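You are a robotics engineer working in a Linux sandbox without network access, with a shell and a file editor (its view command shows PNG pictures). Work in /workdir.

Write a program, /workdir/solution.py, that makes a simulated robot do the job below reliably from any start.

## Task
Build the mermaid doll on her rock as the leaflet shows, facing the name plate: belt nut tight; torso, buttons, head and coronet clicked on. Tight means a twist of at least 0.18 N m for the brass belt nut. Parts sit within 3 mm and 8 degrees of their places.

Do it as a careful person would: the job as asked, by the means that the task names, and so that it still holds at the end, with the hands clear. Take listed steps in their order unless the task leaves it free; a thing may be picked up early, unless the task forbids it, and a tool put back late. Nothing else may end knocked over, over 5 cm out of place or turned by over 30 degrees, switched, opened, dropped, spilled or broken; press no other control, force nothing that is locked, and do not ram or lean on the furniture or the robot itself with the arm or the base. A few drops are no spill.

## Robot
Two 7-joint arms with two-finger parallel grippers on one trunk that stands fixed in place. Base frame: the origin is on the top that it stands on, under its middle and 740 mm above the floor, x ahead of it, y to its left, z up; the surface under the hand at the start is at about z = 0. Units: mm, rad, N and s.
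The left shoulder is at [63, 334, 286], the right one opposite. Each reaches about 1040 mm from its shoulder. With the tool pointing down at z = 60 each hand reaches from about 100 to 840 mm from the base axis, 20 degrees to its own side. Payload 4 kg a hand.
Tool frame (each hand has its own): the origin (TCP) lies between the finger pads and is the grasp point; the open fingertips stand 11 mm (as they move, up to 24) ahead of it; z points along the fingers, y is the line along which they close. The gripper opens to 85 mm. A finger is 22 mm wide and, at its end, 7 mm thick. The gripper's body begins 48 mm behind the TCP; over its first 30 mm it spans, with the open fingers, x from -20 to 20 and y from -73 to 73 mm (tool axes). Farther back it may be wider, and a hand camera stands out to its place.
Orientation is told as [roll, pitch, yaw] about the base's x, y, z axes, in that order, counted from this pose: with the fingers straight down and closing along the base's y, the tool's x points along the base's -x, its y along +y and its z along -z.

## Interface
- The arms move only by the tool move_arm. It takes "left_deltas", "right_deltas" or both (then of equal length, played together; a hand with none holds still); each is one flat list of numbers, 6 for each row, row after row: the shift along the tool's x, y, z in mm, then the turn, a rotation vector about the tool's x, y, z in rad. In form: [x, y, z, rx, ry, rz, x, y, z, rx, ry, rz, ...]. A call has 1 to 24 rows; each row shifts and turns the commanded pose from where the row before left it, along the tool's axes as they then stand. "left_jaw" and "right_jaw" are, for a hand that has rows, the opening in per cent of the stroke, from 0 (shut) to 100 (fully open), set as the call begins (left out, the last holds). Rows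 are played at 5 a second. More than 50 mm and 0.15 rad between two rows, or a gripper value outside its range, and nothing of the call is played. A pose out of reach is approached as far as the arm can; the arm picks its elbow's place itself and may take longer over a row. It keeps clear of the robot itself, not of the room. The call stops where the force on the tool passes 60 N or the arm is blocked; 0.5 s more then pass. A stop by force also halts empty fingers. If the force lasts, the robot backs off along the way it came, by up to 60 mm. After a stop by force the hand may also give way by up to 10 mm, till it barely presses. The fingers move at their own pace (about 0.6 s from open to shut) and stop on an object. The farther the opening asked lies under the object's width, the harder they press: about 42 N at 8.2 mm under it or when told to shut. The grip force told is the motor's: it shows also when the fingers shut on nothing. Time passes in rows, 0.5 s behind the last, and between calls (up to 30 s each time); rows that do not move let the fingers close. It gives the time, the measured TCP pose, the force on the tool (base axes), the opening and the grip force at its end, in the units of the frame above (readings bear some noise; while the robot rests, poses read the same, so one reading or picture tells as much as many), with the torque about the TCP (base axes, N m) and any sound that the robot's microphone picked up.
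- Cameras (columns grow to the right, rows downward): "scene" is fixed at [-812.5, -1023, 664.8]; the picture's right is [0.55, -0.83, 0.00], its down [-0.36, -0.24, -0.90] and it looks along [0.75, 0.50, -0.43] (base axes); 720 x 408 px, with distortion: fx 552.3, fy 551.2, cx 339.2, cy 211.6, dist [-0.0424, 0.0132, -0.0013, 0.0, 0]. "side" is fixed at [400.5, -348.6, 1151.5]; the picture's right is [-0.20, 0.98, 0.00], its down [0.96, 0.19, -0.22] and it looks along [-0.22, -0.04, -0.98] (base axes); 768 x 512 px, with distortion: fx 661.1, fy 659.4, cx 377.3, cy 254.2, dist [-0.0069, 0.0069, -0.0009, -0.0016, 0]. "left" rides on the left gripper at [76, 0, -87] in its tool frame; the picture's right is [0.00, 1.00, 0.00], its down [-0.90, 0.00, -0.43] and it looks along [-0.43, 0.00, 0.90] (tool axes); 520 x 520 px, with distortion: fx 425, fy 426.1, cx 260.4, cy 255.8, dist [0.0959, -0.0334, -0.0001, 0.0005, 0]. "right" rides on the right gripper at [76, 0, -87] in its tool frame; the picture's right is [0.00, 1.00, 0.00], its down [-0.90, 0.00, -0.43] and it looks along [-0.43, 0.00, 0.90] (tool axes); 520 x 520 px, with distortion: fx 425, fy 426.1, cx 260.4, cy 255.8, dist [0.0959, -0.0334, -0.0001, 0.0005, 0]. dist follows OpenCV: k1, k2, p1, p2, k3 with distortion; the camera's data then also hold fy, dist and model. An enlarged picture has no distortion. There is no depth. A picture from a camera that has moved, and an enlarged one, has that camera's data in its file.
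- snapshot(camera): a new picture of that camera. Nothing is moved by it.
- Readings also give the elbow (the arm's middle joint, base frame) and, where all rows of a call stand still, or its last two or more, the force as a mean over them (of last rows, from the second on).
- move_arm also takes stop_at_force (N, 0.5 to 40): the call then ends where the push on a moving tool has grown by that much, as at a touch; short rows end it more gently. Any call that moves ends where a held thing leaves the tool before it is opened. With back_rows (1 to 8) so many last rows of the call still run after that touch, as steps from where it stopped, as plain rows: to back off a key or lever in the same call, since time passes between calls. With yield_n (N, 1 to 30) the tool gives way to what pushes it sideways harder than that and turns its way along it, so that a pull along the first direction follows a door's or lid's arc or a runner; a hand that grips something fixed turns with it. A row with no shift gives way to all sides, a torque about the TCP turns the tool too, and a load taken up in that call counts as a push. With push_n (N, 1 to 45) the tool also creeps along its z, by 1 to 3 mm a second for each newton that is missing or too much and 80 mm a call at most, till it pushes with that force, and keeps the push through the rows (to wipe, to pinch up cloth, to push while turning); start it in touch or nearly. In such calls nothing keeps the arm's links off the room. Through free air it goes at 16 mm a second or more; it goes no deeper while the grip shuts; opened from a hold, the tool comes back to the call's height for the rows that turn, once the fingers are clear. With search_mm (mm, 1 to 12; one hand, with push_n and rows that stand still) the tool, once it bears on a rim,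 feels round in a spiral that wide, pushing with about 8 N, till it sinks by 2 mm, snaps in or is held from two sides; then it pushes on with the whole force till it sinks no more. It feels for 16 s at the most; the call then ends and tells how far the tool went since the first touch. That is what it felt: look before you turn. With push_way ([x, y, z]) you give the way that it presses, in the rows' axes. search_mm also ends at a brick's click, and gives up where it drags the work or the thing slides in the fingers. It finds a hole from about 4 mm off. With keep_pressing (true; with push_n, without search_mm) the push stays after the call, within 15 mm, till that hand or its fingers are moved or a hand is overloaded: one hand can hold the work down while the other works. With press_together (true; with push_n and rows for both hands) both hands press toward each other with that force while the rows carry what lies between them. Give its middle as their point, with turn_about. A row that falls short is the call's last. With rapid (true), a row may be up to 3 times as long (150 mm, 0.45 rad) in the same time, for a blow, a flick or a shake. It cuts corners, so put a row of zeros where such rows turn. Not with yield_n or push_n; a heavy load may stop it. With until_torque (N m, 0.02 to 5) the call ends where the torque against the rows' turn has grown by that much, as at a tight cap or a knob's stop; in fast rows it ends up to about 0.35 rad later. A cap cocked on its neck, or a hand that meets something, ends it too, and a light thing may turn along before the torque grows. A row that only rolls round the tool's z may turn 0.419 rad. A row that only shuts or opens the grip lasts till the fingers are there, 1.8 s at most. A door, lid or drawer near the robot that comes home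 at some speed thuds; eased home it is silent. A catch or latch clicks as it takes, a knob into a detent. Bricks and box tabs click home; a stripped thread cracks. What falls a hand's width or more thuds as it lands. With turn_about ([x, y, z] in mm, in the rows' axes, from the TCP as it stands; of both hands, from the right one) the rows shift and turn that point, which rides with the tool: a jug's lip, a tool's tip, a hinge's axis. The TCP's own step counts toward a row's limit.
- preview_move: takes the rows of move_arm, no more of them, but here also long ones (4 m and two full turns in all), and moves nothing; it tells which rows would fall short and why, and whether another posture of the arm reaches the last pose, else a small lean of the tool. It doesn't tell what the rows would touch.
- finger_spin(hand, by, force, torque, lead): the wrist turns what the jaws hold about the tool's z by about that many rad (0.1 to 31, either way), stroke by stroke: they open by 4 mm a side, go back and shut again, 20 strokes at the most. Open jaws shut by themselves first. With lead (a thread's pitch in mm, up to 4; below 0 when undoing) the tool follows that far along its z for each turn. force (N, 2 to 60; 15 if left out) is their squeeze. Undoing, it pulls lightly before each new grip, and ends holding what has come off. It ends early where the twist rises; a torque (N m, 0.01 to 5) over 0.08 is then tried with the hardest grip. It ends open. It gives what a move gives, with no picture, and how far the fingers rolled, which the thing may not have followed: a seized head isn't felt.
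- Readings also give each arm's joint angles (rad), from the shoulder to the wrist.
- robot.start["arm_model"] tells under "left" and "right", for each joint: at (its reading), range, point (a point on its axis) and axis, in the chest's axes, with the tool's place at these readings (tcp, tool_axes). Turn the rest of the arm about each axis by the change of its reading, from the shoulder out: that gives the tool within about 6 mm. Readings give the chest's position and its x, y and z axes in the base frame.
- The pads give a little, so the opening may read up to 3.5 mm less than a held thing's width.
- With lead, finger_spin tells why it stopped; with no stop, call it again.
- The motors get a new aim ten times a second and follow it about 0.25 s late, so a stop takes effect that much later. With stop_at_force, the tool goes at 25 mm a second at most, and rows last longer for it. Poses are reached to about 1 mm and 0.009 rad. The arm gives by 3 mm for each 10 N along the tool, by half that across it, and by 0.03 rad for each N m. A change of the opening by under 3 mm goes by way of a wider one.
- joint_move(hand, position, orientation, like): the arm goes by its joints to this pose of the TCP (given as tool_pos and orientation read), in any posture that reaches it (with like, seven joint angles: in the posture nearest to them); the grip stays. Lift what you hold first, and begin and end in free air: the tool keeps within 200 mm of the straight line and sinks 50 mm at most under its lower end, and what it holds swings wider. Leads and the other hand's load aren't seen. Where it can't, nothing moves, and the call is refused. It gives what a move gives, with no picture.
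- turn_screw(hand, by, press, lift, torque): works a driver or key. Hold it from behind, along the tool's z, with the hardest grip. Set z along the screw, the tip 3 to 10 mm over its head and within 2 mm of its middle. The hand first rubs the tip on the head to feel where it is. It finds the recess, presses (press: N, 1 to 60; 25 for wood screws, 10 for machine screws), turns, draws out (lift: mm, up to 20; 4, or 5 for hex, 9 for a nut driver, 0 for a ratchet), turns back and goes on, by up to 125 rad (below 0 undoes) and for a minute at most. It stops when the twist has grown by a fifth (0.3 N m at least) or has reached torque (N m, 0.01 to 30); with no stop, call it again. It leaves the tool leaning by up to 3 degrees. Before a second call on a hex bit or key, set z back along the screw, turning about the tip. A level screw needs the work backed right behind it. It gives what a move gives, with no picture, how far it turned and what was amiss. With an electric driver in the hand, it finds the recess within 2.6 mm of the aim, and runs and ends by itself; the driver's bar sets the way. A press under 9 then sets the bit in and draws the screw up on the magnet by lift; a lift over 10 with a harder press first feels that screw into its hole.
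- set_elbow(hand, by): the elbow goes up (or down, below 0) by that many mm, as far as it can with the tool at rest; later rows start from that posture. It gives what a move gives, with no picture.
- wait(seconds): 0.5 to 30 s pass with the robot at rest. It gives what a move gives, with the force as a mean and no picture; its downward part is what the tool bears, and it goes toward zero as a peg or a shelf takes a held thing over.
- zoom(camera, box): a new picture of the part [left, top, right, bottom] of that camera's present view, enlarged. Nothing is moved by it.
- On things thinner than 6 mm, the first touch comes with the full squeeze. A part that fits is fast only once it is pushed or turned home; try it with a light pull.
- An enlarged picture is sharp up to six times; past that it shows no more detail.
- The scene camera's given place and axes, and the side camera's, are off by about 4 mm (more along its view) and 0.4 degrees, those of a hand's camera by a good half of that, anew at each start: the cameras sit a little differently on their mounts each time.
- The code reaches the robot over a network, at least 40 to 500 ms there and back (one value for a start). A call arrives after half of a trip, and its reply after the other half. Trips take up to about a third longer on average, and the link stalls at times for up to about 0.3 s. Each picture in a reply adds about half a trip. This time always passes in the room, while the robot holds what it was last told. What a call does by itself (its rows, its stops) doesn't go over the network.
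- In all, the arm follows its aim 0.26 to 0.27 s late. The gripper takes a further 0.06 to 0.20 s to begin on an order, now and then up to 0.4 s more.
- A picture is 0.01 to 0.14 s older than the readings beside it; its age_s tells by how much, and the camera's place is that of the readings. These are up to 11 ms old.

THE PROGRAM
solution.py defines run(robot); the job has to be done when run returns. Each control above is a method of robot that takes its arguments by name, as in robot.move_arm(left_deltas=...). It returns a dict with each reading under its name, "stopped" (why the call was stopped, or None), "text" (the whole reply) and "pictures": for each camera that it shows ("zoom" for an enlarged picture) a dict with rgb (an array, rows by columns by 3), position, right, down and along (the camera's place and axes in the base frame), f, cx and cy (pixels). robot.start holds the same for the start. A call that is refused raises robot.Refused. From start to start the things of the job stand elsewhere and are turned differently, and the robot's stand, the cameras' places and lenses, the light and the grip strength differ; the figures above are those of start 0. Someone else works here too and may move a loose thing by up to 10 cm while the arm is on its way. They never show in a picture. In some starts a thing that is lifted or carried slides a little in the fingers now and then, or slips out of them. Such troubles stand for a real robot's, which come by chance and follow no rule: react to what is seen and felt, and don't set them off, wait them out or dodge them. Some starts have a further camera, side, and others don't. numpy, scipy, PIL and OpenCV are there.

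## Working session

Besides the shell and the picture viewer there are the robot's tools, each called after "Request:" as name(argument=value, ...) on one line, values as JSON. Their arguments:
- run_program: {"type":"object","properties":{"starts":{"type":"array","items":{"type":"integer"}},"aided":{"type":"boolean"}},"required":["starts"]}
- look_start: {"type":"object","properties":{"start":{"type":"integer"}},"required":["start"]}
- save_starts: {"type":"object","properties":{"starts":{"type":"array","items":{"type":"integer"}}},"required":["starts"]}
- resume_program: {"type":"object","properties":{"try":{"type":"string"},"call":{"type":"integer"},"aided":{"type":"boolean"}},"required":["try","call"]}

Start 0 reads:
time: 0.0
left_tool_pos: [542.4, -32.1, 336.6]
left_orientation: [0.0, 0.0, 0.0]
left_wrist_force: [0.3, 0.1, 0.0]
left_torque: [0.0, 0.01, 0.02]
left_opening: 85.5
left_grasp_force: 0.0
left_joint angles: [0.649, 0.775, 0.026, 0.604, -0.017, 1.763, 2.508]
left_elbow: [300.3, 154.9, 587.0]
right_tool_pos: [454.1, -486.2, 254.7]
right_orientation: [0.0, 0.0, 0.0]
right_wrist_force: [0.3, 0.5, -0.9]
right_torque: [0.01, 0.04, 0.01]
right_opening: 85.5
right_grasp_force: 0.0
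right_joint angles: [0.171, 0.379, 0.773, 1.662, -0.279, 1.216, -2.477]
right_elbow: [219.4, -310.5, 674.7]
chest position: [0.1, -0.0, 285.8]
chest axes: [[1.0, -0.0002, 0.0], [0.0002, 1.0, 0.0], [0.0, 0.0, 1.0]]
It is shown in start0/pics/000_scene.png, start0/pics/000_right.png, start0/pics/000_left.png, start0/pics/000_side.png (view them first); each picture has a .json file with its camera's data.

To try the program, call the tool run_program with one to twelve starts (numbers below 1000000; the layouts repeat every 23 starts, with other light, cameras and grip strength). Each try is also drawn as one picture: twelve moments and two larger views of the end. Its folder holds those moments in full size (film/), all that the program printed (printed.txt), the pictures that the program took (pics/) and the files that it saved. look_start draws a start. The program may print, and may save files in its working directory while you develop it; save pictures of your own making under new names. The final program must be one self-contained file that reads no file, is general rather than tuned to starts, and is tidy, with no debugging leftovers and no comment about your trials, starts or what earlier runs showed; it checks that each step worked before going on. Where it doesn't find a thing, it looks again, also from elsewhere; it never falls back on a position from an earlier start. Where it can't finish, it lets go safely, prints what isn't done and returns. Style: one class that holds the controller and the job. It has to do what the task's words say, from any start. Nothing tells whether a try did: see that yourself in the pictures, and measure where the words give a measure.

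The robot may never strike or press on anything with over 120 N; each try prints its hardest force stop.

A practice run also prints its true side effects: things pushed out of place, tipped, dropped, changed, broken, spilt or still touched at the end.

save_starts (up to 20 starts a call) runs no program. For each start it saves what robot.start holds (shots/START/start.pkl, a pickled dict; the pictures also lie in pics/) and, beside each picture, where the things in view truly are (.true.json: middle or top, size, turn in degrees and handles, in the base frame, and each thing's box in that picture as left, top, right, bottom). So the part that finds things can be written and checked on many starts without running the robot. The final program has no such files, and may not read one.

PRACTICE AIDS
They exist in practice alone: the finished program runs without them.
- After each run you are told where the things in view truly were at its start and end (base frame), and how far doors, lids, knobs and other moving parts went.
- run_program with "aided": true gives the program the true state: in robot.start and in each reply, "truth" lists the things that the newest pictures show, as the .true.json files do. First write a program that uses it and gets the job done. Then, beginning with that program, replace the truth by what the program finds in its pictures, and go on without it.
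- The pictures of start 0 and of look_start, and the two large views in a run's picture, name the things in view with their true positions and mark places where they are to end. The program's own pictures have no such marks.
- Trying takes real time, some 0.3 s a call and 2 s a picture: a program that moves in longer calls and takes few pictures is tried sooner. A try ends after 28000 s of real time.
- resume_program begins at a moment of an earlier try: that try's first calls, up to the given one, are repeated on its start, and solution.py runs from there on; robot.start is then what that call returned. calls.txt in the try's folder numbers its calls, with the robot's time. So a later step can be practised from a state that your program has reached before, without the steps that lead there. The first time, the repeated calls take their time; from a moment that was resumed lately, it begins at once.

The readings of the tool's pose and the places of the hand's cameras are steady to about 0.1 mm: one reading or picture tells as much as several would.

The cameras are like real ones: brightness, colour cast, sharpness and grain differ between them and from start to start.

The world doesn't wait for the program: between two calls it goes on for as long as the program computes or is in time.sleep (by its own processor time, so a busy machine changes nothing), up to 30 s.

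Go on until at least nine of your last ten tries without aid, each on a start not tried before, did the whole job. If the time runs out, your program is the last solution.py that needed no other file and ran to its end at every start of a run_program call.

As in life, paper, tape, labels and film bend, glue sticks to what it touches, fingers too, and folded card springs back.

```bash
cd /workdir; ls -laR . | head -50; cat start0/pics/*.json; nproc; free -g; python3 -c "import cv2, scipy, numpy; print(cv2.__version__, scipy.__version__, numpy.__version__)"; pip list 2>/dev/null
```

```text
.:
total 16
drwxr-xr-x  4 agent agent 4096 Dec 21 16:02 .
drwxr-xr-x 22 root  root  4096 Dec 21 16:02 ..
drwxr-xr-x  2 agent agent 4096 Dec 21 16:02 pics
drwxr-xr-x  3 agent agent 4096 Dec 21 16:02 start0

./pics:
total 8
drwxr-xr-x 2 agent agent 4096 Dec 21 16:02 .
drwxr-xr-x 4 agent agent 4096 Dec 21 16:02 ..

./start0:
total 12
drwxr-xr-x 3 agent agent 4096 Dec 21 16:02 .
drwxr-xr-x 4 agent agent 4096 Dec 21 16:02 ..
drwxr-xr-x 2 agent agent 4096 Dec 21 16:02 pics

./start0/pics:
total 1568
drwxr-xr-x 2 agent agent   4096 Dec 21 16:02 .
drwxr-xr-x 3 agent agent   4096 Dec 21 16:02 ..
-rw-r--r-- 1 agent agent    271 Jan  1  1970 000_left.json
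-rw-r--r-- 1 agent agent 304019 Jan  1  1970 000_left.png
-rw-r--r-- 1 agent agent    268 Jan  1  1970 000_right.json
-rw-r--r-- 1 agent agent 320304 Jan  1  1970 000_right.png
-rw-r--r-- 1 agent agent    274 Jan  1  1970 000_scene.json
-rw-r--r-- 1 agent agent 397686 Jan  1  1970 000_scene.png
-rw-r--r-- 1 agent agent    277 Jan  1  1970 000_side.json
-rw-r--r-- 1 agent agent 545600 Jan  1  1970 000_side.png
{"position": [467.7, -32.4, 423.3], "right": [0.0007, 1.0, 0.0012], "down": [0.9028, -0.0012, 0.4301], "along": [0.4301, 0.0008, -0.9028], "f": 425.0, "cx": 260.4, "cy": 255.8, "fy": 426.1, "dist": [0.0959, -0.0334, -0.0001, 0.0005, 0], "model": "radial", "age_s": 0.039}{"position": [378.1, -486.7, 341.5], "right": [0.0006, 1.0, 0.0015], "down": [0.9028, -0.0013, 0.43], "along": [0.43, 0.0011, -0.9028], "f": 425.0, "cx": 260.4, "cy": 255.8, "fy": 426.1, "dist": [0.0959, -0.0334, -0.0001, 0.0005, 0], "model": "radial", "age_s": 0.015}{"position": [-812.5, -1023.0, 664.8], "right": [0.5522, -0.8337, 0.0], "down": [-0.3606, -0.2389, -0.9016], "along": [0.7517, 0.4979, -0.4326], "f": 552.3, "cx": 339.2, "cy": 211.6, "fy": 551.2, "dist": [-0.0424, 0.0132, -0.0013, 0.0, 0], "model": "radial", "age_s": 0.026}{"position": [400.5, -348.6, 1151.5], "right": [-0.1984, 0.9801, 0.0], "down": [0.9558, 0.1935, -0.2213], "along": [-0.2169, -0.0439, -0.9752], "f": 661.1, "cx": 377.3, "cy": 254.2, "fy": 659.4, "dist": [-0.0069, 0.0069, -0.0009, -0.0016, 0], "model": "radial", "age_s": 0.036}2
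               total        used        free      shared  buff/cache   available
Mem:               3           0           3           0           0           3
Swap:              0           0           0
4.12.0 1.16.1 2.3.5
```

View /workdir/start0/pics/000_scene.png

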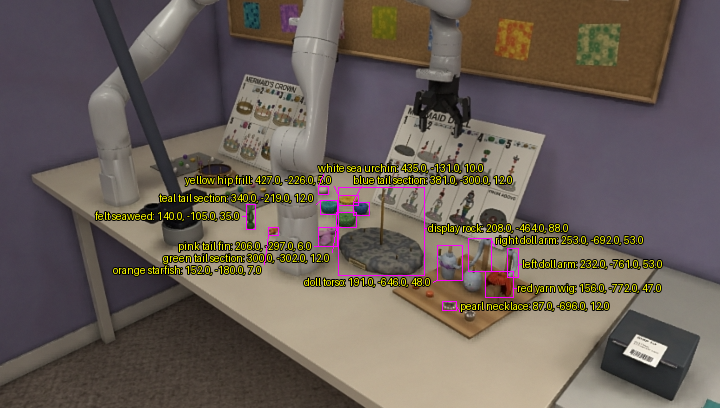

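View /workdir/start0/pics/000_right.png

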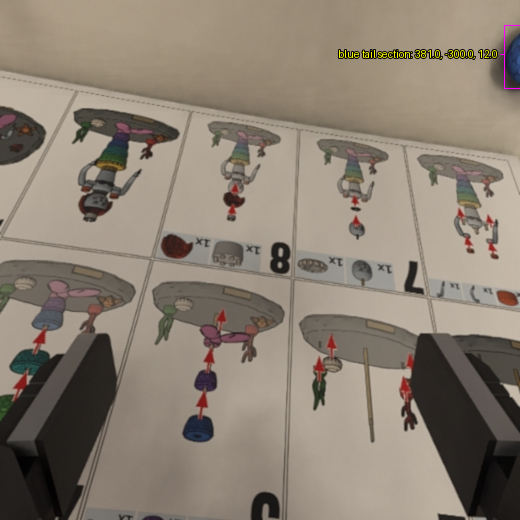

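View /workdir/start0/pics/000_left.png

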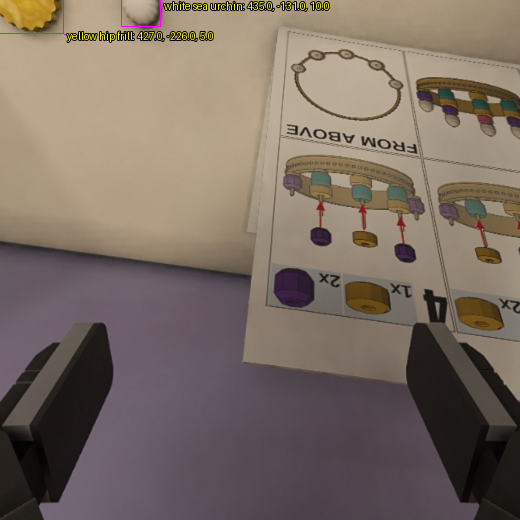

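View /workdir/start0/pics/000_side.png

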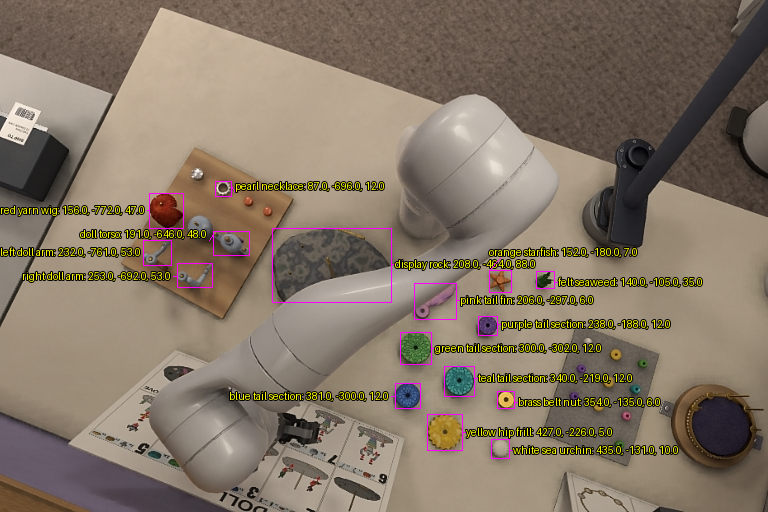

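Request:
save_starts(starts=[0,1,2,3,4,5,6,7,8,9,10,11,12,13,14,15,16,17,18,19])

```text
shots/0: start.pkl, pics/000_scene.true.json, pics/000_right.true.json, pics/000_left.true.json, pics/000_side.true.json
shots/1: start.pkl, pics/000_scene.true.json, pics/000_right.true.json, pics/000_left.true.json, pics/000_side.true.json
shots/2: start.pkl, pics/000_scene.true.json, pics/000_right.true.json, pics/000_left.true.json, pics/000_side.true.json
shots/3: start.pkl, pics/000_scene.true.json, pics/000_right.true.json, pics/000_left.true.json, pics/000_side.true.json
shots/4: start.pkl, pics/000_scene.true.json, pics/000_right.true.json, pics/000_left.true.json, pics/000_side.true.json
shots/5: start.pkl, pics/000_scene.true.json, pics/000_right.true.json, pics/000_left.true.json, pics/000_side.true.json
shots/6: start.pkl, pics/000_scene.true.json, pics/000_right.true.json, pics/000_left.true.json, pics/000_side.true.json
shots/7: start.pkl, pics/000_scene.true.json, pics/000_right.true.json, pics/000_left.true.json, pics/000_side.true.json
shots/8: start.pkl, pics/000_scene.true.json, pics/000_right.true.json, pics/000_left.true.json, pics/000_side.true.json
shots/9: start.pkl, pics/000_scene.true.json, pics/000_right.true.json, pics/000_left.true.json, pics/000_side.true.json
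shots/10: start.pkl, pics/000_scene.true.json, pics/000_right.true.json, pics/000_left.true.json, pics/000_side.true.json
shots/11: start.pkl, pics/000_scene.true.json, pics/000_right.true.json, pics/000_left.true.json, pics/000_side.true.json
shots/12: start.pkl, pics/000_scene.true.json, pics/000_right.true.json, pics/000_left.true.json, pics/000_side.true.json
shots/13: start.pkl, pics/000_scene.true.json, pics/000_right.true.json, pics/000_left.true.json, pics/000_side.true.json
shots/14: start.pkl, pics/000_scene.true.json, pics/000_right.true.json, pics/000_left.true.json, pics/000_side.true.json
shots/15: start.pkl, pics/000_scene.true.json, pics/000_right.true.json, pics/000_left.true.json, pics/000_side.true.json
shots/16: start.pkl, pics/000_scene.true.json, pics/000_right.true.json, pics/000_left.true.json, pics/000_side.true.json
shots/17: start.pkl, pics/000_scene.true.json, pics/000_right.true.json, pics/000_left.true.json, pics/000_side.true.json
shots/18: start.pkl, pics/000_scene.true.json, pics/000_right.true.json, pics/000_left.true.json, pics/000_side.true.json
shots/19: start.pkl, pics/000_scene.true.json, pics/000_right.true.json, pics/000_left.true.json, pics/000_side.true.json
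```

Request:
save_starts(starts=[20,21,22])

```text
shots/20: start.pkl, pics/000_scene.true.json, pics/000_right.true.json, pics/000_left.true.json, pics/000_side.true.json
shots/21: start.pkl, pics/000_scene.true.json, pics/000_right.true.json, pics/000_left.true.json, pics/000_side.true.json
shots/22: start.pkl, pics/000_scene.true.json, pics/000_right.true.json, pics/000_left.true.json, pics/000_side.true.json
```

```bash
cd /workdir; ls shots/0 shots/0/pics shots/5/pics; cat shots/0/pics/000_side.true.json; echo; cat shots/0/pics/000_scene.true.json; python3 -c "
import pickle
d=pickle.load(open('shots/0/start.pkl','rb'))
for k,v in d.items():
    if k!='pictures': print(k, v)
for k,v in d['pictures'].items():
    print(k,{a:(b if a!='rgb' else b.shape) for a,b in v.items()})
"; python3 --version; which gcc g++ cc; python3 -c "import matplotlib; print('mpl')"; python3 -c "import sklearn"; python3 -c "import torch"; python3 -c "import mujoco"
```

```text
shots/0:
pics
start.pkl

shots/0/pics:
000_left.json
000_left.png
000_left.true.json
000_right.json
000_right.png
000_right.true.json
000_scene.json
000_scene.png
000_scene.true.json
000_side.json
000_side.png
000_side.true.json

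shots/5/pics:
000_left.json
000_left.png
000_left.true.json
000_right.json
000_right.png
000_right.true.json
000_scene.json
000_scene.png
000_scene.true.json
000_side.json
000_side.png
000_side.true.json
{"time_s": 0.0, "things": [{"name": "display rock", "centre": [208.0, -464.0, 88.0], "size": [224.0, 172.0, 177.0], "yaw": -99.0, "tilt": 0, "foot_top_z": [0.0, 177.0], "box": [272, 228, 391, 302]}, {"name": "pink tail fin", "centre": [206.0, -297.0, 6.0], "size": [82.0, 83.0, 12.0], "yaw": -99.0, "tilt": 0, "foot_top_z": [0.0, 12.0], "box": [414, 283, 456, 319]}, {"name": "purple tail section", "centre": [238.0, -188.0, 12.0], "size": [33.0, 33.0, 24.0], "yaw": -75.0, "tilt": 0, "foot_top_z": [0.0, 24.0], "box": [478, 316, 497, 335]}, {"name": "blue tail section", "centre": [381.0, -300.0, 12.0], "size": [42.0, 42.0, 24.0], "yaw": -99.0, "tilt": 0, "foot_top_z": [0.0, 24.0], "box": [395, 383, 420, 408]}, {"name": "teal tail section", "centre": [340.0, -219.0, 12.0], "size": [50.0, 50.0, 24.0], "yaw": -98.0, "tilt": 0, "foot_top_z": [0.0, 24.0], "box": [444, 366, 474, 396]}, {"name": "green tail section", "centre": [300.0, -302.0, 12.0], "size": [54.0, 54.0, 24.0], "yaw": -99.0, "tilt": 0, "foot_top_z": [0.0, 24.0], "box": [400, 332, 431, 364]}, {"name": "yellow hip frill", "centre": [427.0, -226.0, 5.0], "size": [57.0, 57.0, 10.0], "yaw": -125.0, "tilt": 0, "foot_top_z": [0.0, 10.0], "box": [427, 414, 462, 450]}, {"name": "right doll arm", "centre": [253.0, -692.0, 53.0], "size": [32.0, 52.0, 65.0], "yaw": -107.0, "tilt": 4, "foot_top_z": [19.0, 87.0], "box": [177, 263, 212, 287]}, {"name": "left doll arm", "centre": [232.0, -761.0, 53.0], "size": [32.0, 52.0, 65.0], "yaw": -106.0, "tilt": 4, "foot_top_z": [19.0, 87.0], "box": [143, 240, 171, 265]}, {"name": "pearl necklace",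 "centre": [87.0, -696.0, 12.0], "size": [27.0, 27.0, 7.0], "yaw": -107.0, "tilt": 0, "foot_top_z": [8.0, 15.0], "box": [215, 181, 231, 196]}, {"name": "red yarn wig", "centre": [156.0, -772.0, 47.0], "size": [54.0, 50.0, 60.0], "yaw": -107.0, "tilt": 0, "foot_top_z": [17.0, 77.0], "box": [149, 193, 183, 228]}, {"name": "felt seaweed", "centre": [140.0, -105.0, 35.0], "size": [23.0, 21.0, 70.0], "yaw": -85.0, "tilt": 0, "foot_top_z": [0.0, 70.0], "box": [536, 271, 554, 288]}, {"name": "orange starfish", "centre": [152.0, -180.0, 7.0], "size": [39.0, 40.0, 14.0], "yaw": -114.0, "tilt": 0, "foot_top_z": [0.0, 14.0], "box": [489, 270, 511, 292]}, {"name": "white sea urchin", "centre": [435.0, -131.0, 10.0], "size": [30.0, 30.0, 19.0], "yaw": -110.0, "tilt": 0, "foot_top_z": [0.0, 19.0], "box": [491, 439, 509, 458]}, {"name": "brass belt nut", "centre": [354.0, -135.0, 6.0], "size": [28.0, 28.0, 12.0], "yaw": -104.0, "tilt": 0, "foot_top_z": [0.0, 12.0], "box": [497, 391, 514, 408]}, {"name": "doll torso", "centre": [191.0, -646.0, 48.0], "size": [66.0, 29.0, 80.0], "yaw": -107.0, "tilt": 0, "foot_top_z": [8.0, 88.0], "box": [213, 231, 249, 255]}]}
{"time_s": 0.0, "things": [{"name": "display rock", "centre": [208.0, -464.0, 88.0], "size": [224.0, 172.0, 177.0], "yaw": -99.0, "tilt": 0, "foot_top_z": [0.0, 177.0], "box": [338, 187, 424, 275]}, {"name": "pink tail fin", "centre": [206.0, -297.0, 6.0], "size": [82.0, 83.0, 12.0], "yaw": -99.0, "tilt": 0, "foot_top_z": [0.0, 12.0], "box": [318, 227, 337, 246]}, {"name": "purple tail section", "centre": [238.0, -188.0, 12.0], "size": [33.0, 33.0, 24.0], "yaw": -75.0, "tilt": 0, "foot_top_z": [0.0, 24.0]}, {"name": "blue tail section", "centre": [381.0, -300.0, 12.0], "size": [42.0, 42.0, 24.0], "yaw": -99.0, "tilt": 0, "foot_top_z":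 [0.0, 24.0], "box": [353, 202, 369, 215]}, {"name": "teal tail section", "centre": [340.0, -219.0, 12.0], "size": [50.0, 50.0, 24.0], "yaw": -98.0, "tilt": 0, "foot_top_z": [0.0, 24.0], "box": [320, 200, 337, 214]}, {"name": "green tail section", "centre": [300.0, -302.0, 12.0], "size": [54.0, 54.0, 24.0], "yaw": -99.0, "tilt": 0, "foot_top_z": [0.0, 24.0], "box": [336, 212, 356, 227]}, {"name": "yellow hip frill", "centre": [427.0, -226.0, 5.0], "size": [57.0, 57.0, 10.0], "yaw": -125.0, "tilt": 0, "foot_top_z": [0.0, 10.0], "box": [338, 195, 358, 205]}, {"name": "right doll arm", "centre": [253.0, -692.0, 53.0], "size": [32.0, 52.0, 65.0], "yaw": -107.0, "tilt": 4, "foot_top_z": [19.0, 87.0], "box": [468, 238, 491, 271]}, {"name": "left doll arm", "centre": [232.0, -761.0, 53.0], "size": [32.0, 52.0, 65.0], "yaw": -106.0, "tilt": 4, "foot_top_z": [19.0, 87.0], "box": [507, 248, 518, 277]}, {"name": "pearl necklace", "centre": [87.0, -696.0, 12.0], "size": [27.0, 27.0, 7.0], "yaw": -107.0, "tilt": 0, "foot_top_z": [8.0, 15.0], "box": [442, 301, 456, 310]}, {"name": "red yarn wig", "centre": [156.0, -772.0, 47.0], "size": [54.0, 50.0, 60.0], "yaw": -107.0, "tilt": 0, "foot_top_z": [17.0, 77.0], "box": [485, 271, 513, 297]}, {"name": "felt seaweed", "centre": [140.0, -105.0, 35.0], "size": [23.0, 21.0, 70.0], "yaw": -85.0, "tilt": 0, "foot_top_z": [0.0, 70.0], "box": [246, 204, 255, 229]}, {"name": "orange starfish", "centre": [152.0, -180.0, 7.0], "size": [39.0, 40.0, 14.0], "yaw": -114.0, "tilt": 0, "foot_top_z": [0.0, 14.0], "box": [268, 227, 278, 235]}, {"name": "white sea urchin", "centre": [435.0, -131.0, 10.0], "size": [30.0, 30.0, 19.0], "yaw": -110.0, "tilt": 0, "foot_top_z": [0.0, 19.0], "box": [318, 186, 328, 194]}, {"name": "brass belt nut", "centre": [354.0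, -135.0, 6.0], "size": [28.0, 28.0, 12.0], "yaw": -104.0, "tilt": 0, "foot_top_z": [0.0, 12.0]}, {"name": "doll torso", "centre": [191.0, -646.0, 48.0], "size": [66.0, 29.0, 80.0], "yaw": -107.0, "tilt": 0, "foot_top_z": [8.0, 88.0], "box": [437, 245, 462, 280]}]}stopped None
text time: 0.0
left_tool_pos: [542.4, -32.1, 336.6]
left_orientation: [0.0, 0.0, 0.0]
left_wrist_force: [0.3, 0.1, 0.0]
left_torque: [0.0, 0.01, 0.02]
left_opening: 85.5
left_grasp_force: 0.0
left_joint angles: [0.649, 0.775, 0.026, 0.604, -0.017, 1.763, 2.508]
left_elbow: [300.3, 154.9, 587.0]
right_tool_pos: [454.1, -486.2, 254.7]
right_orientation: [0.0, 0.0, 0.0]
right_wrist_force: [0.3, 0.5, -0.9]
right_torque: [0.01, 0.04, 0.01]
right_opening: 85.5
right_grasp_force: 0.0
right_joint angles: [0.171, 0.379, 0.773, 1.662, -0.279, 1.216, -2.477]
right_elbow: [219.4, -310.5, 674.7]
chest position: [0.1, -0.0, 285.8]
chest axes: [[1.0, -0.0002, 0.0], [0.0002, 1.0, 0.0], [0.0, 0.0, 1.0]]
time 0.0
left_tool_pos [542.4, -32.1, 336.6]
left_orientation [0.0, 0.0, 0.0]
left_wrist_force [0.3, 0.1, 0.0]
left_torque [0.0, 0.01, 0.02]
left_opening 85.5
left_grasp_force 0.0
left_joint angles [0.649, 0.775, 0.026, 0.604, -0.017, 1.763, 2.508]
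left_elbow [300.3, 154.9, 587.0]
right_tool_pos [454.1, -486.2, 254.7]
right_orientation [0.0, 0.0, 0.0]
right_wrist_force [0.3, 0.5, -0.9]
right_torque [0.01, 0.04, 0.01]
right_opening 85.5
right_grasp_force 0.0
right_joint angles [0.171, 0.379, 0.773, 1.662, -0.279, 1.216, -2.477]
right_elbow [219.4, -310.5, 674.7]
chest position [0.1, -0.0, 285.8]
chest axes [[1.0, -0.0002, 0.0], [0.0002, 1.0, 0.0], [0.0, 0.0, 1.0]]
arm_model {'left': {'at': [0.64891, 0.77458, 0.02583, 0.60423, -0.01833, 1.76278, 2.50751], 'range': [[-3.05433, 3.05433], [-2.19911, 2.19911], [-3.05433, 3.05433], [0.03491, 2.53073], [-3.05433, 3.05433], [-2.04204, 2.04204], [-3.05433, 3.05433]], 'point': [[60.0, 330.0, -128.3], [63.2, 334.3, 0.0], [184.3, 250.4, 150.4], [297.8, 156.3, 300.6], [458.9, 30.0, 340.3], [542.5, -31.8, 360.6], [542.5, -31.9, 193.1]], 'axis': [[0.0, 0.0, -1.0], [0.6044, 0.7967, 0.0], [0.5572, -0.4227, 0.7147], [0.5895, 0.8075, 0.018], [0.7908, -0.5815, 0.191], [0.5924, 0.8056, 0.0], [0.0002, -0.0001, -1.0]], 'slides': [False, False, False, False, False, False, False], 'tcp': [542.5, -31.9, 51.1], 'tool_axes': [[-1.0, 0.0001, -0.0002], [0.0001, 1.0, -0.0001], [0.0002, -0.0001, -1.0]]}, 'right': {'at': [0.17052, 0.37856, 0.77231, 1.6612, -0.27873, 1.2158, -2.47732], 'range': [[-3.05433, 3.05433], [-2.19911, 2.19911], [-3.05433, 3.05433], [0.03491, 2.53073], [-3.05433, 3.05433], [-2.04204, 2.04204], [-3.05433, 3.05433]], 'point': [[60.0, -330.0, -128.3], [60.9, -335.3, 0.0], [138.6, -328.4, 195.5], [218.6, -310.0, 389.4], [375.7, -425.3, 315.3], [454.0, -486.4, 278.4], [454.1, -486.3, 111.0]], 'axis': [[0.0, 0.0, 1.0], [-0.1696, 0.9855, 0.0], [-0.3643, -0.0627, -0.9292], [0.5175, 0.8159, -0.2579], [-0.7382, 0.5781, 0.3476], [0.6166, 0.7873, 0.0], [0.0, 0.0, 1.0]], 'slides': [False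, False, False, False, False, False, False], 'tcp': [454.1, -486.3, -31.1], 'tool_axes': [[-1.0, 0.0001, 0.0], [0.0001, 1.0, 0.0], [0.0, 0.0, -1.0]]}}
scene {'position': array([ -812.5, -1023. ,   664.8]), 'right': array([ 0.5522, -0.8337,  0.    ]), 'down': array([-0.3606, -0.2389, -0.9016]), 'along': array([ 0.7517,  0.4979, -0.4326]), 'f': 552.3, 'cx': 339.2, 'cy': 211.6, 'fy': 551.2, 'dist': array([-0.0424,  0.0132, -0.0013,  0.    ,  0.    ]), 'model': 'radial', 'age_s': 0.026, 'rgb': (408, 720, 3)}
right {'position': array([ 378.1, -486.7,  341.5]), 'right': array([6.0e-04, 1.0e+00, 1.5e-03]), 'down': array([ 0.9028, -0.0013,  0.43  ]), 'along': array([ 0.43  ,  0.0011, -0.9028]), 'f': 425.0, 'cx': 260.4, 'cy': 255.8, 'fy': 426.1, 'dist': array([ 0.0959, -0.0334, -0.0001,  0.0005,  0.    ]), 'model': 'radial', 'age_s': 0.015, 'rgb': (520, 520, 3)}
left {'position': array([467.7, -32.4, 423.3]), 'right': array([7.0e-04, 1.0e+00, 1.2e-03]), 'down': array([ 0.9028, -0.0012,  0.4301]), 'along': array([ 4.301e-01,  8.000e-04, -9.028e-01]), 'f': 425.0, 'cx': 260.4, 'cy': 255.8, 'fy': 426.1, 'dist': array([ 0.0959, -0.0334, -0.0001,  0.0005,  0.    ]), 'model': 'radial', 'age_s': 0.039, 'rgb': (520, 520, 3)}
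side {'position': array([ 400.5, -348.6, 1151.5]), 'right': array([-0.1984,  0.9801,  0.    ]), 'down': array([ 0.9558,  0.1935, -0.2213]), 'along': array([-0.2169, -0.0439, -0.9752]), 'f': 661.1, 'cx': 377.3, 'cy': 254.2, 'fy': 659.4, 'dist': array([-0.0069,  0.0069, -0.0009, -0.0016,  0.    ]), 'model': 'radial', 'age_s': 0.036, 'rgb': (512, 768, 3)}
Python 3.13.15which: no gcc in (/usr/local/sbin:/usr/local/bin:/usr/sbin:/usr/bin:/sbin:/bin)
which: no g++ in (/usr/local/sbin:/usr/local/bin:/usr/sbin:/usr/bin:/sbin:/bin)
which: no cc in (/usr/local/sbin:/usr/local/bin:/usr/sbin:/usr/bin:/sbin:/bin)
Traceback (most recent call last):
  File "<string>", line 1, in <module>
    import matplotlib; print('mpl')
    ^^^^^^^^^^^^^^^^^
ModuleNotFoundError: No module named 'matplotlib'
Traceback (most recent call last):
  File "<string>", line 1, in <module>
    import sklearn
ModuleNotFoundError: No module named 'sklearn'
Traceback (most recent call last):
  File "<string>", line 1, in <module>
    import torch
ModuleNotFoundError: No module named 'torch'
```

```bash
cd /workdir; cat > /tmp/a.py <<'E'
import pickle, json, glob, numpy as np, cv2
ims=[];ims2=[]
for s in range(23):
    d=pickle.load(open(f'shots/{s}/start.pkl','rb'))
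    print(s, list(d['pictures']), d['left_tool_pos'], d['right_tool_pos'], d['chest position'], d['pictures']['scene']['position'], d['pictures']['scene']['rgb'].shape, d['pictures']['right']['rgb'].shape,d['pictures']['right']['f'])
    T={}
    for f in glob.glob(f'shots/{s}/pics/*.true.json'):
        for t in json.load(open(f))['things']: T[t['name']]=t
    print('    ', '; '.join(f"{n.split()[0] if 'doll' not in n and 'display' not in n else n} {t['centre'][0]:.0f},{t['centre'][1]:.0f},{t['yaw']:.0f}" for n,t in sorted(T.items())))
    if 'side' in d['pictures']:
        ims.append(cv2.resize(d['pictures']['side']['rgb'],(640,427)))
    ims2.append(cv2.resize(d['pictures']['scene']['rgb'],(640,363)))
def grid(ims,n,name):
    while len(ims)%n: ims.append(np.zeros_like(ims[0]))
    g=np.vstack([np.hstack(ims[i:i+n]) for i in range(0,len(ims),n)])
    cv2.imwrite(name,g[...,::-1])
grid(ims[:9],3,'/tmp/side.png'); grid(ims2[:12],3,'/tmp/scene.png')
E
python3 /tmp/a.py
```

```text
0 ['scene', 'right', 'left', 'side'] [542.4, -32.1, 336.6] [454.1, -486.2, 254.7] [0.1, -0.0, 285.8] [ -812.5 -1023.    664.8] (408, 720, 3) (520, 520, 3) 425.0
     blue 381,-300,-99; brass 354,-135,-104; display rock 208,-464,-99; doll torso 191,-646,-107; felt 140,-105,-85; green 300,-302,-99; left doll arm 232,-761,-106; orange 152,-180,-114; pearl 87,-696,-107; pink 206,-297,-99; purple 238,-188,-75; red 156,-772,-107; right doll arm 253,-692,-107; teal 340,-219,-98; white 435,-131,-110; yellow 427,-226,-125
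1 ['scene', 'right', 'left', 'side'] [422.4, 342.6, 293.8] [375.8, -15.3, 353.9] [-0.1, -0.2, 285.9] [-420.6 -360.9  360.8] (408, 720, 3) (520, 520, 3) 425.0
     blue 452,266,-99; brass 416,424,-99; display rock 279,101,-99; felt 308,428,-134; green 371,264,-99; left doll arm 299,-186,-111; orange 234,336,-134; pearl 160,-110,-111; pink 172,257,-126; purple 183,428,-80; red 320,357,-99; red 222,-191,-111; right doll arm 325,-118,-111; teal 394,346,-99; white 537,392,-113; yellow 492,329,-97
2 ['scene', 'right', 'left', 'side'] [375.0, -30.5, 261.9] [423.4, -458.9, 267.0] [0.0, -0.0, 286.0] [ -350.3 -1075.5   493.9] (408, 720, 3) (520, 520, 3) 425.0
     blue 381,-300,-99; brass 347,-143,-98; display rock 208,-464,-99; felt 152,-97,-80; green 300,-302,-99; left doll arm 251,-774,-107; orange 161,-192,-134; pearl 107,-708,-107; pink 203,-315,-109; purple 247,-166,-101; red 59,-209,-134; red 175,-784,-107; right doll arm 272,-705,-107; teal 323,-219,-99; white 430,-122,-131; yellow 393,-206,-103
3 ['scene', 'right', 'left', 'side'] [530.9, 442.7, 253.6] [376.1, -10.7, 318.0] [0.1, 0.2, 285.8] [-343.4 -414.5  400.1] (408, 720, 3) (520, 520, 3) 425.0
     blue 447,247,-92; brass 416,424,-99; display rock 279,101,-99; felt 290,430,-106; green 371,264,-99; left doll arm 217,-186,-125; orange 214,361,-70; pearl 101,-78,-125; pink 150,257,-112; purple 184,441,-90; red 320,357,-99; red 142,-172,-125; right doll arm 259,-127,-125; teal 394,346,-99; white 491,442,-131; yellow 538,348,-84
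4 ['scene', 'right', 'left', 'side'] [485.3, 453.9, 348.2] [454.6, -69.2, 295.7] [0.0, -0.1, 285.9] [134.5 999.7 505.4] (408, 720, 3) (520, 520, 3) 425.0
     blue 452,266,-99; brass 433,438,-105; display rock 279,101,-99; felt 312,367,-129; green 371,264,-99; left doll arm 285,-181,-114; orange 236,386,-103; pearl 150,-98,-114; pink 123,225,-112; purple 191,446,-95; red 159,367,-81; red 208,-181,-114; right doll arm 314,-114,-114; teal 408,353,-96; white 529,428,-115; yellow 508,344,-102
5 ['scene', 'right', 'left', 'side'] [455.3, 297.1, 327.6] [454.2, -72.2, 253.5] [-0.1, -0.2, 285.7] [-377.8 -360.9  544.7] (408, 720, 3) (520, 520, 3) 425.0
     blue 452,266,-99; brass 416,424,-99; display rock 279,101,-99; felt 166,380,-83; green 371,264,-99; left doll arm 325,-194,-111; orange 264,340,-132; pearl 186,-118,-111; pink 152,229,-104; purple 236,478,-134; red 320,357,-99; red 248,-199,-111; right doll arm 351,-127,-111; teal 394,346,-99; white 500,423,-98; yellow 474,344,-99
6 ['scene', 'right', 'left', 'side'] [393.5, 238.1, 351.4] [457.7, -46.3, 249.7] [0.0, 0.1, 285.7] [ 287.6 -703.8  369.6] (408, 720, 3) (520, 520, 3) 425.0
     blue 452,266,-99; brass 416,424,-99; display rock 279,101,-99; felt 286,406,-107; green 371,264,-99; left doll arm 340,-192,-101; orange 160,345,-70; pearl 190,-141,-101; pink 193,231,-77; purple 337,431,-99; red 320,357,-99; red 266,-210,-101; right doll arm 355,-121,-101; teal 394,346,-99; white 572,411,-79; yellow 495,344,-105
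7 ['scene', 'right', 'left', 'side'] [475.7, 408.1, 298.9] [376.1, 5.9, 314.2] [-0.1, 0.0, 285.8] [-355.2 -428.3  435.2] (408, 720, 3) (520, 520, 3) 425.0
     blue 452,266,-99; brass 416,424,-99; display rock 279,101,-99; felt 224,479,-119; green 371,264,-99; left doll arm 217,-189,-125; orange 272,348,-110; pearl 100,-81,-125; pink 209,248,-96; purple 328,386,-98; red 170,349,-117; red 141,-175,-125; right doll arm 258,-130,-125; teal 394,346,-99; white 567,408,-77; yellow 525,340,-126
8 ['scene', 'right', 'left', 'side'] [372.1, -55.5, 246.8] [64.9, -802.4, 304.2] [0.1, -0.2, 285.8] [ -469.2 -1061.3   330.5] (408, 720, 3) (520, 520, 3) 425.0
     blue 381,-300,-99; brass 376,-110,-114; display rock 208,-464,-99; felt 26,-125,-69; green 301,-301,-111; left doll arm 236,-782,-119; orange 185,-199,-99; pearl 110,-686,-119; pink 230,-268,-135; purple 266,-156,-114; red 103,-242,-73; red 160,-775,-119; right doll arm 272,-719,-119; teal 352,-184,-87; white 483,-157,-101; yellow 429,-228,-90
9 ['scene', 'right', 'left', 'side'] [497.1, 382.2, 282.0] [452.7, -79.8, 342.8] [0.1, 0.1, 285.7] [ 272.  1034.1  532.9] (408, 720, 3) (520, 520, 3) 425.0
     blue 452,266,-99; brass 416,424,-99; display rock 279,101,-99; felt 327,421,-120; green 371,264,-99; left doll arm 348,-208,-102; orange 151,361,-113; pearl 199,-153,-102; pink 214,275,-82; purple 171,456,-106; red 320,357,-99; red 273,-224,-102; right doll arm 364,-137,-102; teal 394,346,-99; white 569,393,-104; yellow 496,336,-101
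10 ['scene', 'right', 'left', 'side'] [410.7, 355.8, 345.9] [450.9, -90.8, 306.3] [-0.1, -0.0, 285.5] [-473.9 -374.1  340.2] (408, 720, 3) (520, 520, 3) 425.0
     blue 452,266,-99; brass 416,424,-99; display rock 279,101,-99; felt 255,476,-70; green 371,264,-99; left doll arm 344,-200,-99; orange 168,397,-68; pearl 192,-153,-99; pink 164,245,-103; purple 337,431,-99; red 320,357,-99; red 270,-220,-99; right doll arm 356,-128,-100; teal 394,346,-99; white 526,404,-123; yellow 491,334,-97
11 ['scene', 'right', 'left', 'side'] [447.3, 308.9, 329.6] [376.0, -12.9, 291.6] [-0.1, -0.1, 285.8] [-279.  -462.2  535.6] (408, 720, 3) (520, 520, 3) 425.0
     blue 452,266,-99; brass 416,424,-99; display rock 279,101,-99; doll torso 222,-71,-115; green 371,264,-99; left doll arm 247,-190,-114; orange 283,373,-81; pearl 113,-105,-115; pink 219,232,-89; purple 334,433,-131; red 199,341,-115; red 170,-190,-115; right doll arm 277,-124,-115; teal 394,346,-99; white 528,401,-63; yellow 446,348,-130
12 ['scene', 'right', 'left', 'side'] [500.4, 377.8, 258.8] [449.0, -98.9, 307.9] [0.2, 0.2, 285.8] [-368.6 -398.7  480.9] (408, 720, 3) (520, 520, 3) 425.0
     blue 452,266,-99; brass 416,424,-99; display rock 279,101,-99; felt 271,450,-122; green 371,264,-99; left doll arm 318,-193,-111; orange 206,378,-101; pearl 178,-118,-111; pink 224,241,-112; purple 336,431,-99; red 319,357,-99; red 241,-198,-111; right doll arm 343,-126,-111; teal 393,345,-108; white 499,413,-116; yellow 474,344,-99
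13 ['scene', 'right', 'left', 'side'] [454.0, 378.5, 260.9] [373.7, -43.3, 327.1] [-0.1, 0.1, 285.9] [ 319.7 -698.6  368.7] (408, 720, 3) (520, 520, 3) 425.0
     blue 452,266,-99; brass 416,423,-105; display rock 279,101,-99; felt 324,395,-114; green 371,264,-99; left doll arm 331,-189,-103; orange 266,350,-122; pearl 182,-133,-103; pink 207,273,-111; purple 226,476,-97; red 171,366,-123; red 255,-204,-103; right doll arm 347,-118,-103; teal 394,346,-99; white 568,399,-121; yellow 494,332,-87
14 ['scene', 'right', 'left', 'side'] [463.6, 378.3, 286.1] [375.4, -26.0, 338.4] [-0.1, -0.1, 285.8] [  54.3 1031.8  531.8] (408, 720, 3) (520, 520, 3) 425.0
     blue 452,266,-99; brass 416,424,-99; display rock 279,101,-99; felt 315,443,-81; green 371,264,-99; left doll arm 303,-182,-108; orange 276,371,-117; pearl 161,-113,-108; pink 145,233,-95; purple 201,421,-82; red 184,342,-95; red 227,-190,-108; right doll arm 326,-114,-108; teal 394,346,-99; white 562,422,-97; yellow 451,363,-136
15 ['scene', 'right', 'left', 'side'] [453.0, 433.1, 348.8] [376.2, -8.9, 308.7] [-0.1, 0.0, 285.7] [  61.2 1067.9  426.2] (408, 720, 3) (520, 520, 3) 425.0
     blue 452,266,-99; brass 416,424,-99; display rock 279,101,-99; felt 298,439,-135; green 371,264,-99; left doll arm 313,-175,-108; orange 234,320,-84; pearl 169,-107,-108; pink 153,271,-138; purple 293,356,-111; red 190,383,-110; red 236,-184,-108; right doll arm 335,-106,-108; teal 394,346,-99; white 547,419,-71; yellow 497,356,-123
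16 ['scene', 'right', 'left', 'side'] [453.9, 412.9, 343.4] [375.5, -21.1, 266.8] [0.1, 0.0, 285.9] [-383.5 -415.7  349.1] (408, 720, 3) (520, 520, 3) 425.0
     blue 452,266,-99; brass 416,424,-99; display rock 279,101,-99; felt 270,422,-127; green 385,250,-104; left doll arm 264,-197,-120; orange 177,382,-115; pearl 139,-100,-120; pink 222,273,-90; purple 337,431,-99; red 320,357,-99; red 188,-189,-120; right doll arm 301,-135,-120; teal 399,339,-121; white 563,391,-126; yellow 508,341,-91
17 ['scene', 'right', 'left', 'side'] [459.9, 471.5, 288.9] [375.6, -21.0, 281.4] [0.2, 0.1, 285.8] [ 102.7 1030.   549.8] (408, 720, 3) (520, 520, 3) 425.0
     blue 452,266,-99; brass 416,424,-99; display rock 279,101,-99; felt 242,415,-78; green 371,264,-99; left doll arm 278,-155,-97; orange 177,328,-67; pearl 125,-115,-97; pink 262,243,-117; purple 331,429,-101; red 320,357,-99; red 205,-178,-97; right doll arm 287,-83,-97; teal 394,346,-99; white 582,395,-124; yellow 480,379,-87
18 ['scene', 'right', 'left', 'side'] [530.7, 334.0, 259.6] [372.1, -55.4, 302.2] [-0.0, 0.0, 285.9] [  0.  975.2 551.9] (408, 720, 3) (520, 520, 3) 425.0
     blue 451,267,-116; brass 416,424,-99; display rock 279,101,-99; felt 324,433,-107; green 397,232,-118; left doll arm 359,-206,-99; orange 154,367,-77; pearl 207,-161,-99; pink 235,280,-122; purple 196,462,-81; red 320,357,-99; red 285,-227,-99; right doll arm 371,-135,-99; teal 394,346,-99; white 545,401,-75; yellow 474,344,-99
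19 ['scene', 'right', 'left', 'side'] [469.8, 273.8, 330.0] [373.3, -45.2, 300.3] [-0.1, -0.1, 285.8] [ 289.1 -695.2  472.9] (408, 720, 3) (520, 520, 3) 425.0
     blue 452,266,-99; brass 430,436,-109; display rock 279,101,-99; felt 189,426,-91; green 403,233,-115; left doll arm 349,-215,-104; orange 288,367,-86; pearl 202,-157,-104; pink 238,263,-91; purple 348,412,-87; red 168,358,-63; red 273,-229,-104; right doll arm 367,-145,-104; teal 371,327,-117; white 552,396,-128; yellow 487,347,-108
20 ['scene', 'right', 'left', 'side'] [375.6, -19.1, 260.5] [420.7, -459.1, 266.3] [-0.0, -0.0, 285.8] [ -278.4 -1145.1   466.9] (408, 720, 3) (520, 520, 3) 425.0
     blue 381,-300,-99; brass 345,-142,-99; display rock 208,-464,-99; felt 138,-137,-112; green 300,-302,-99; left doll arm 223,-769,-99; orange 193,-211,-79; pearl 71,-724,-99; pink 229,-317,-108; purple 241,-155,-111; red 108,-183,-69; red 149,-790,-99; right doll arm 235,-698,-99; teal 323,-219,-99; white 471,-175,-74; yellow 420,-236,-109
21 ['scene', 'right', 'left', 'side'] [527.5, 392.6, 292.5] [376.1, -8.7, 246.7] [0.1, -0.0, 286.0] [  -2.9 1068.7  482.8] (408, 720, 3) (520, 520, 3) 425.0
     blue 452,266,-99; brass 416,424,-99; display rock 279,101,-99; felt 225,444,-65; green 371,264,-99; left doll arm 308,-194,-113; orange 199,362,-112; pearl 173,-112,-113; pink 204,229,-71; purple 336,431,-99; red 319,357,-99; red 232,-195,-113; right doll arm 337,-128,-114; teal 394,346,-99; white 484,454,-94; yellow 475,346,-72
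22 ['scene', 'right', 'left', 'side'] [375.7, -18.9, 267.0] [453.6, -532.9, 277.4] [-0.0, -0.0, 285.9] [  -82.8 -1224.3   426.3] (408, 720, 3) (520, 520, 3) 425.0
     blue 381,-300,-99; brass 345,-142,-99; display rock 208,-464,-99; felt 165,-124,-92; green 300,-302,-99; left doll arm 229,-758,-98; orange 180,-194,-114; pearl 77,-714,-99; pink 230,-275,-113; purple 276,-158,-106; red 110,-216,-125; red 155,-779,-99; right doll arm 240,-687,-99; teal 323,-219,-99; white 509,-174,-112; yellow 426,-212,-117
```

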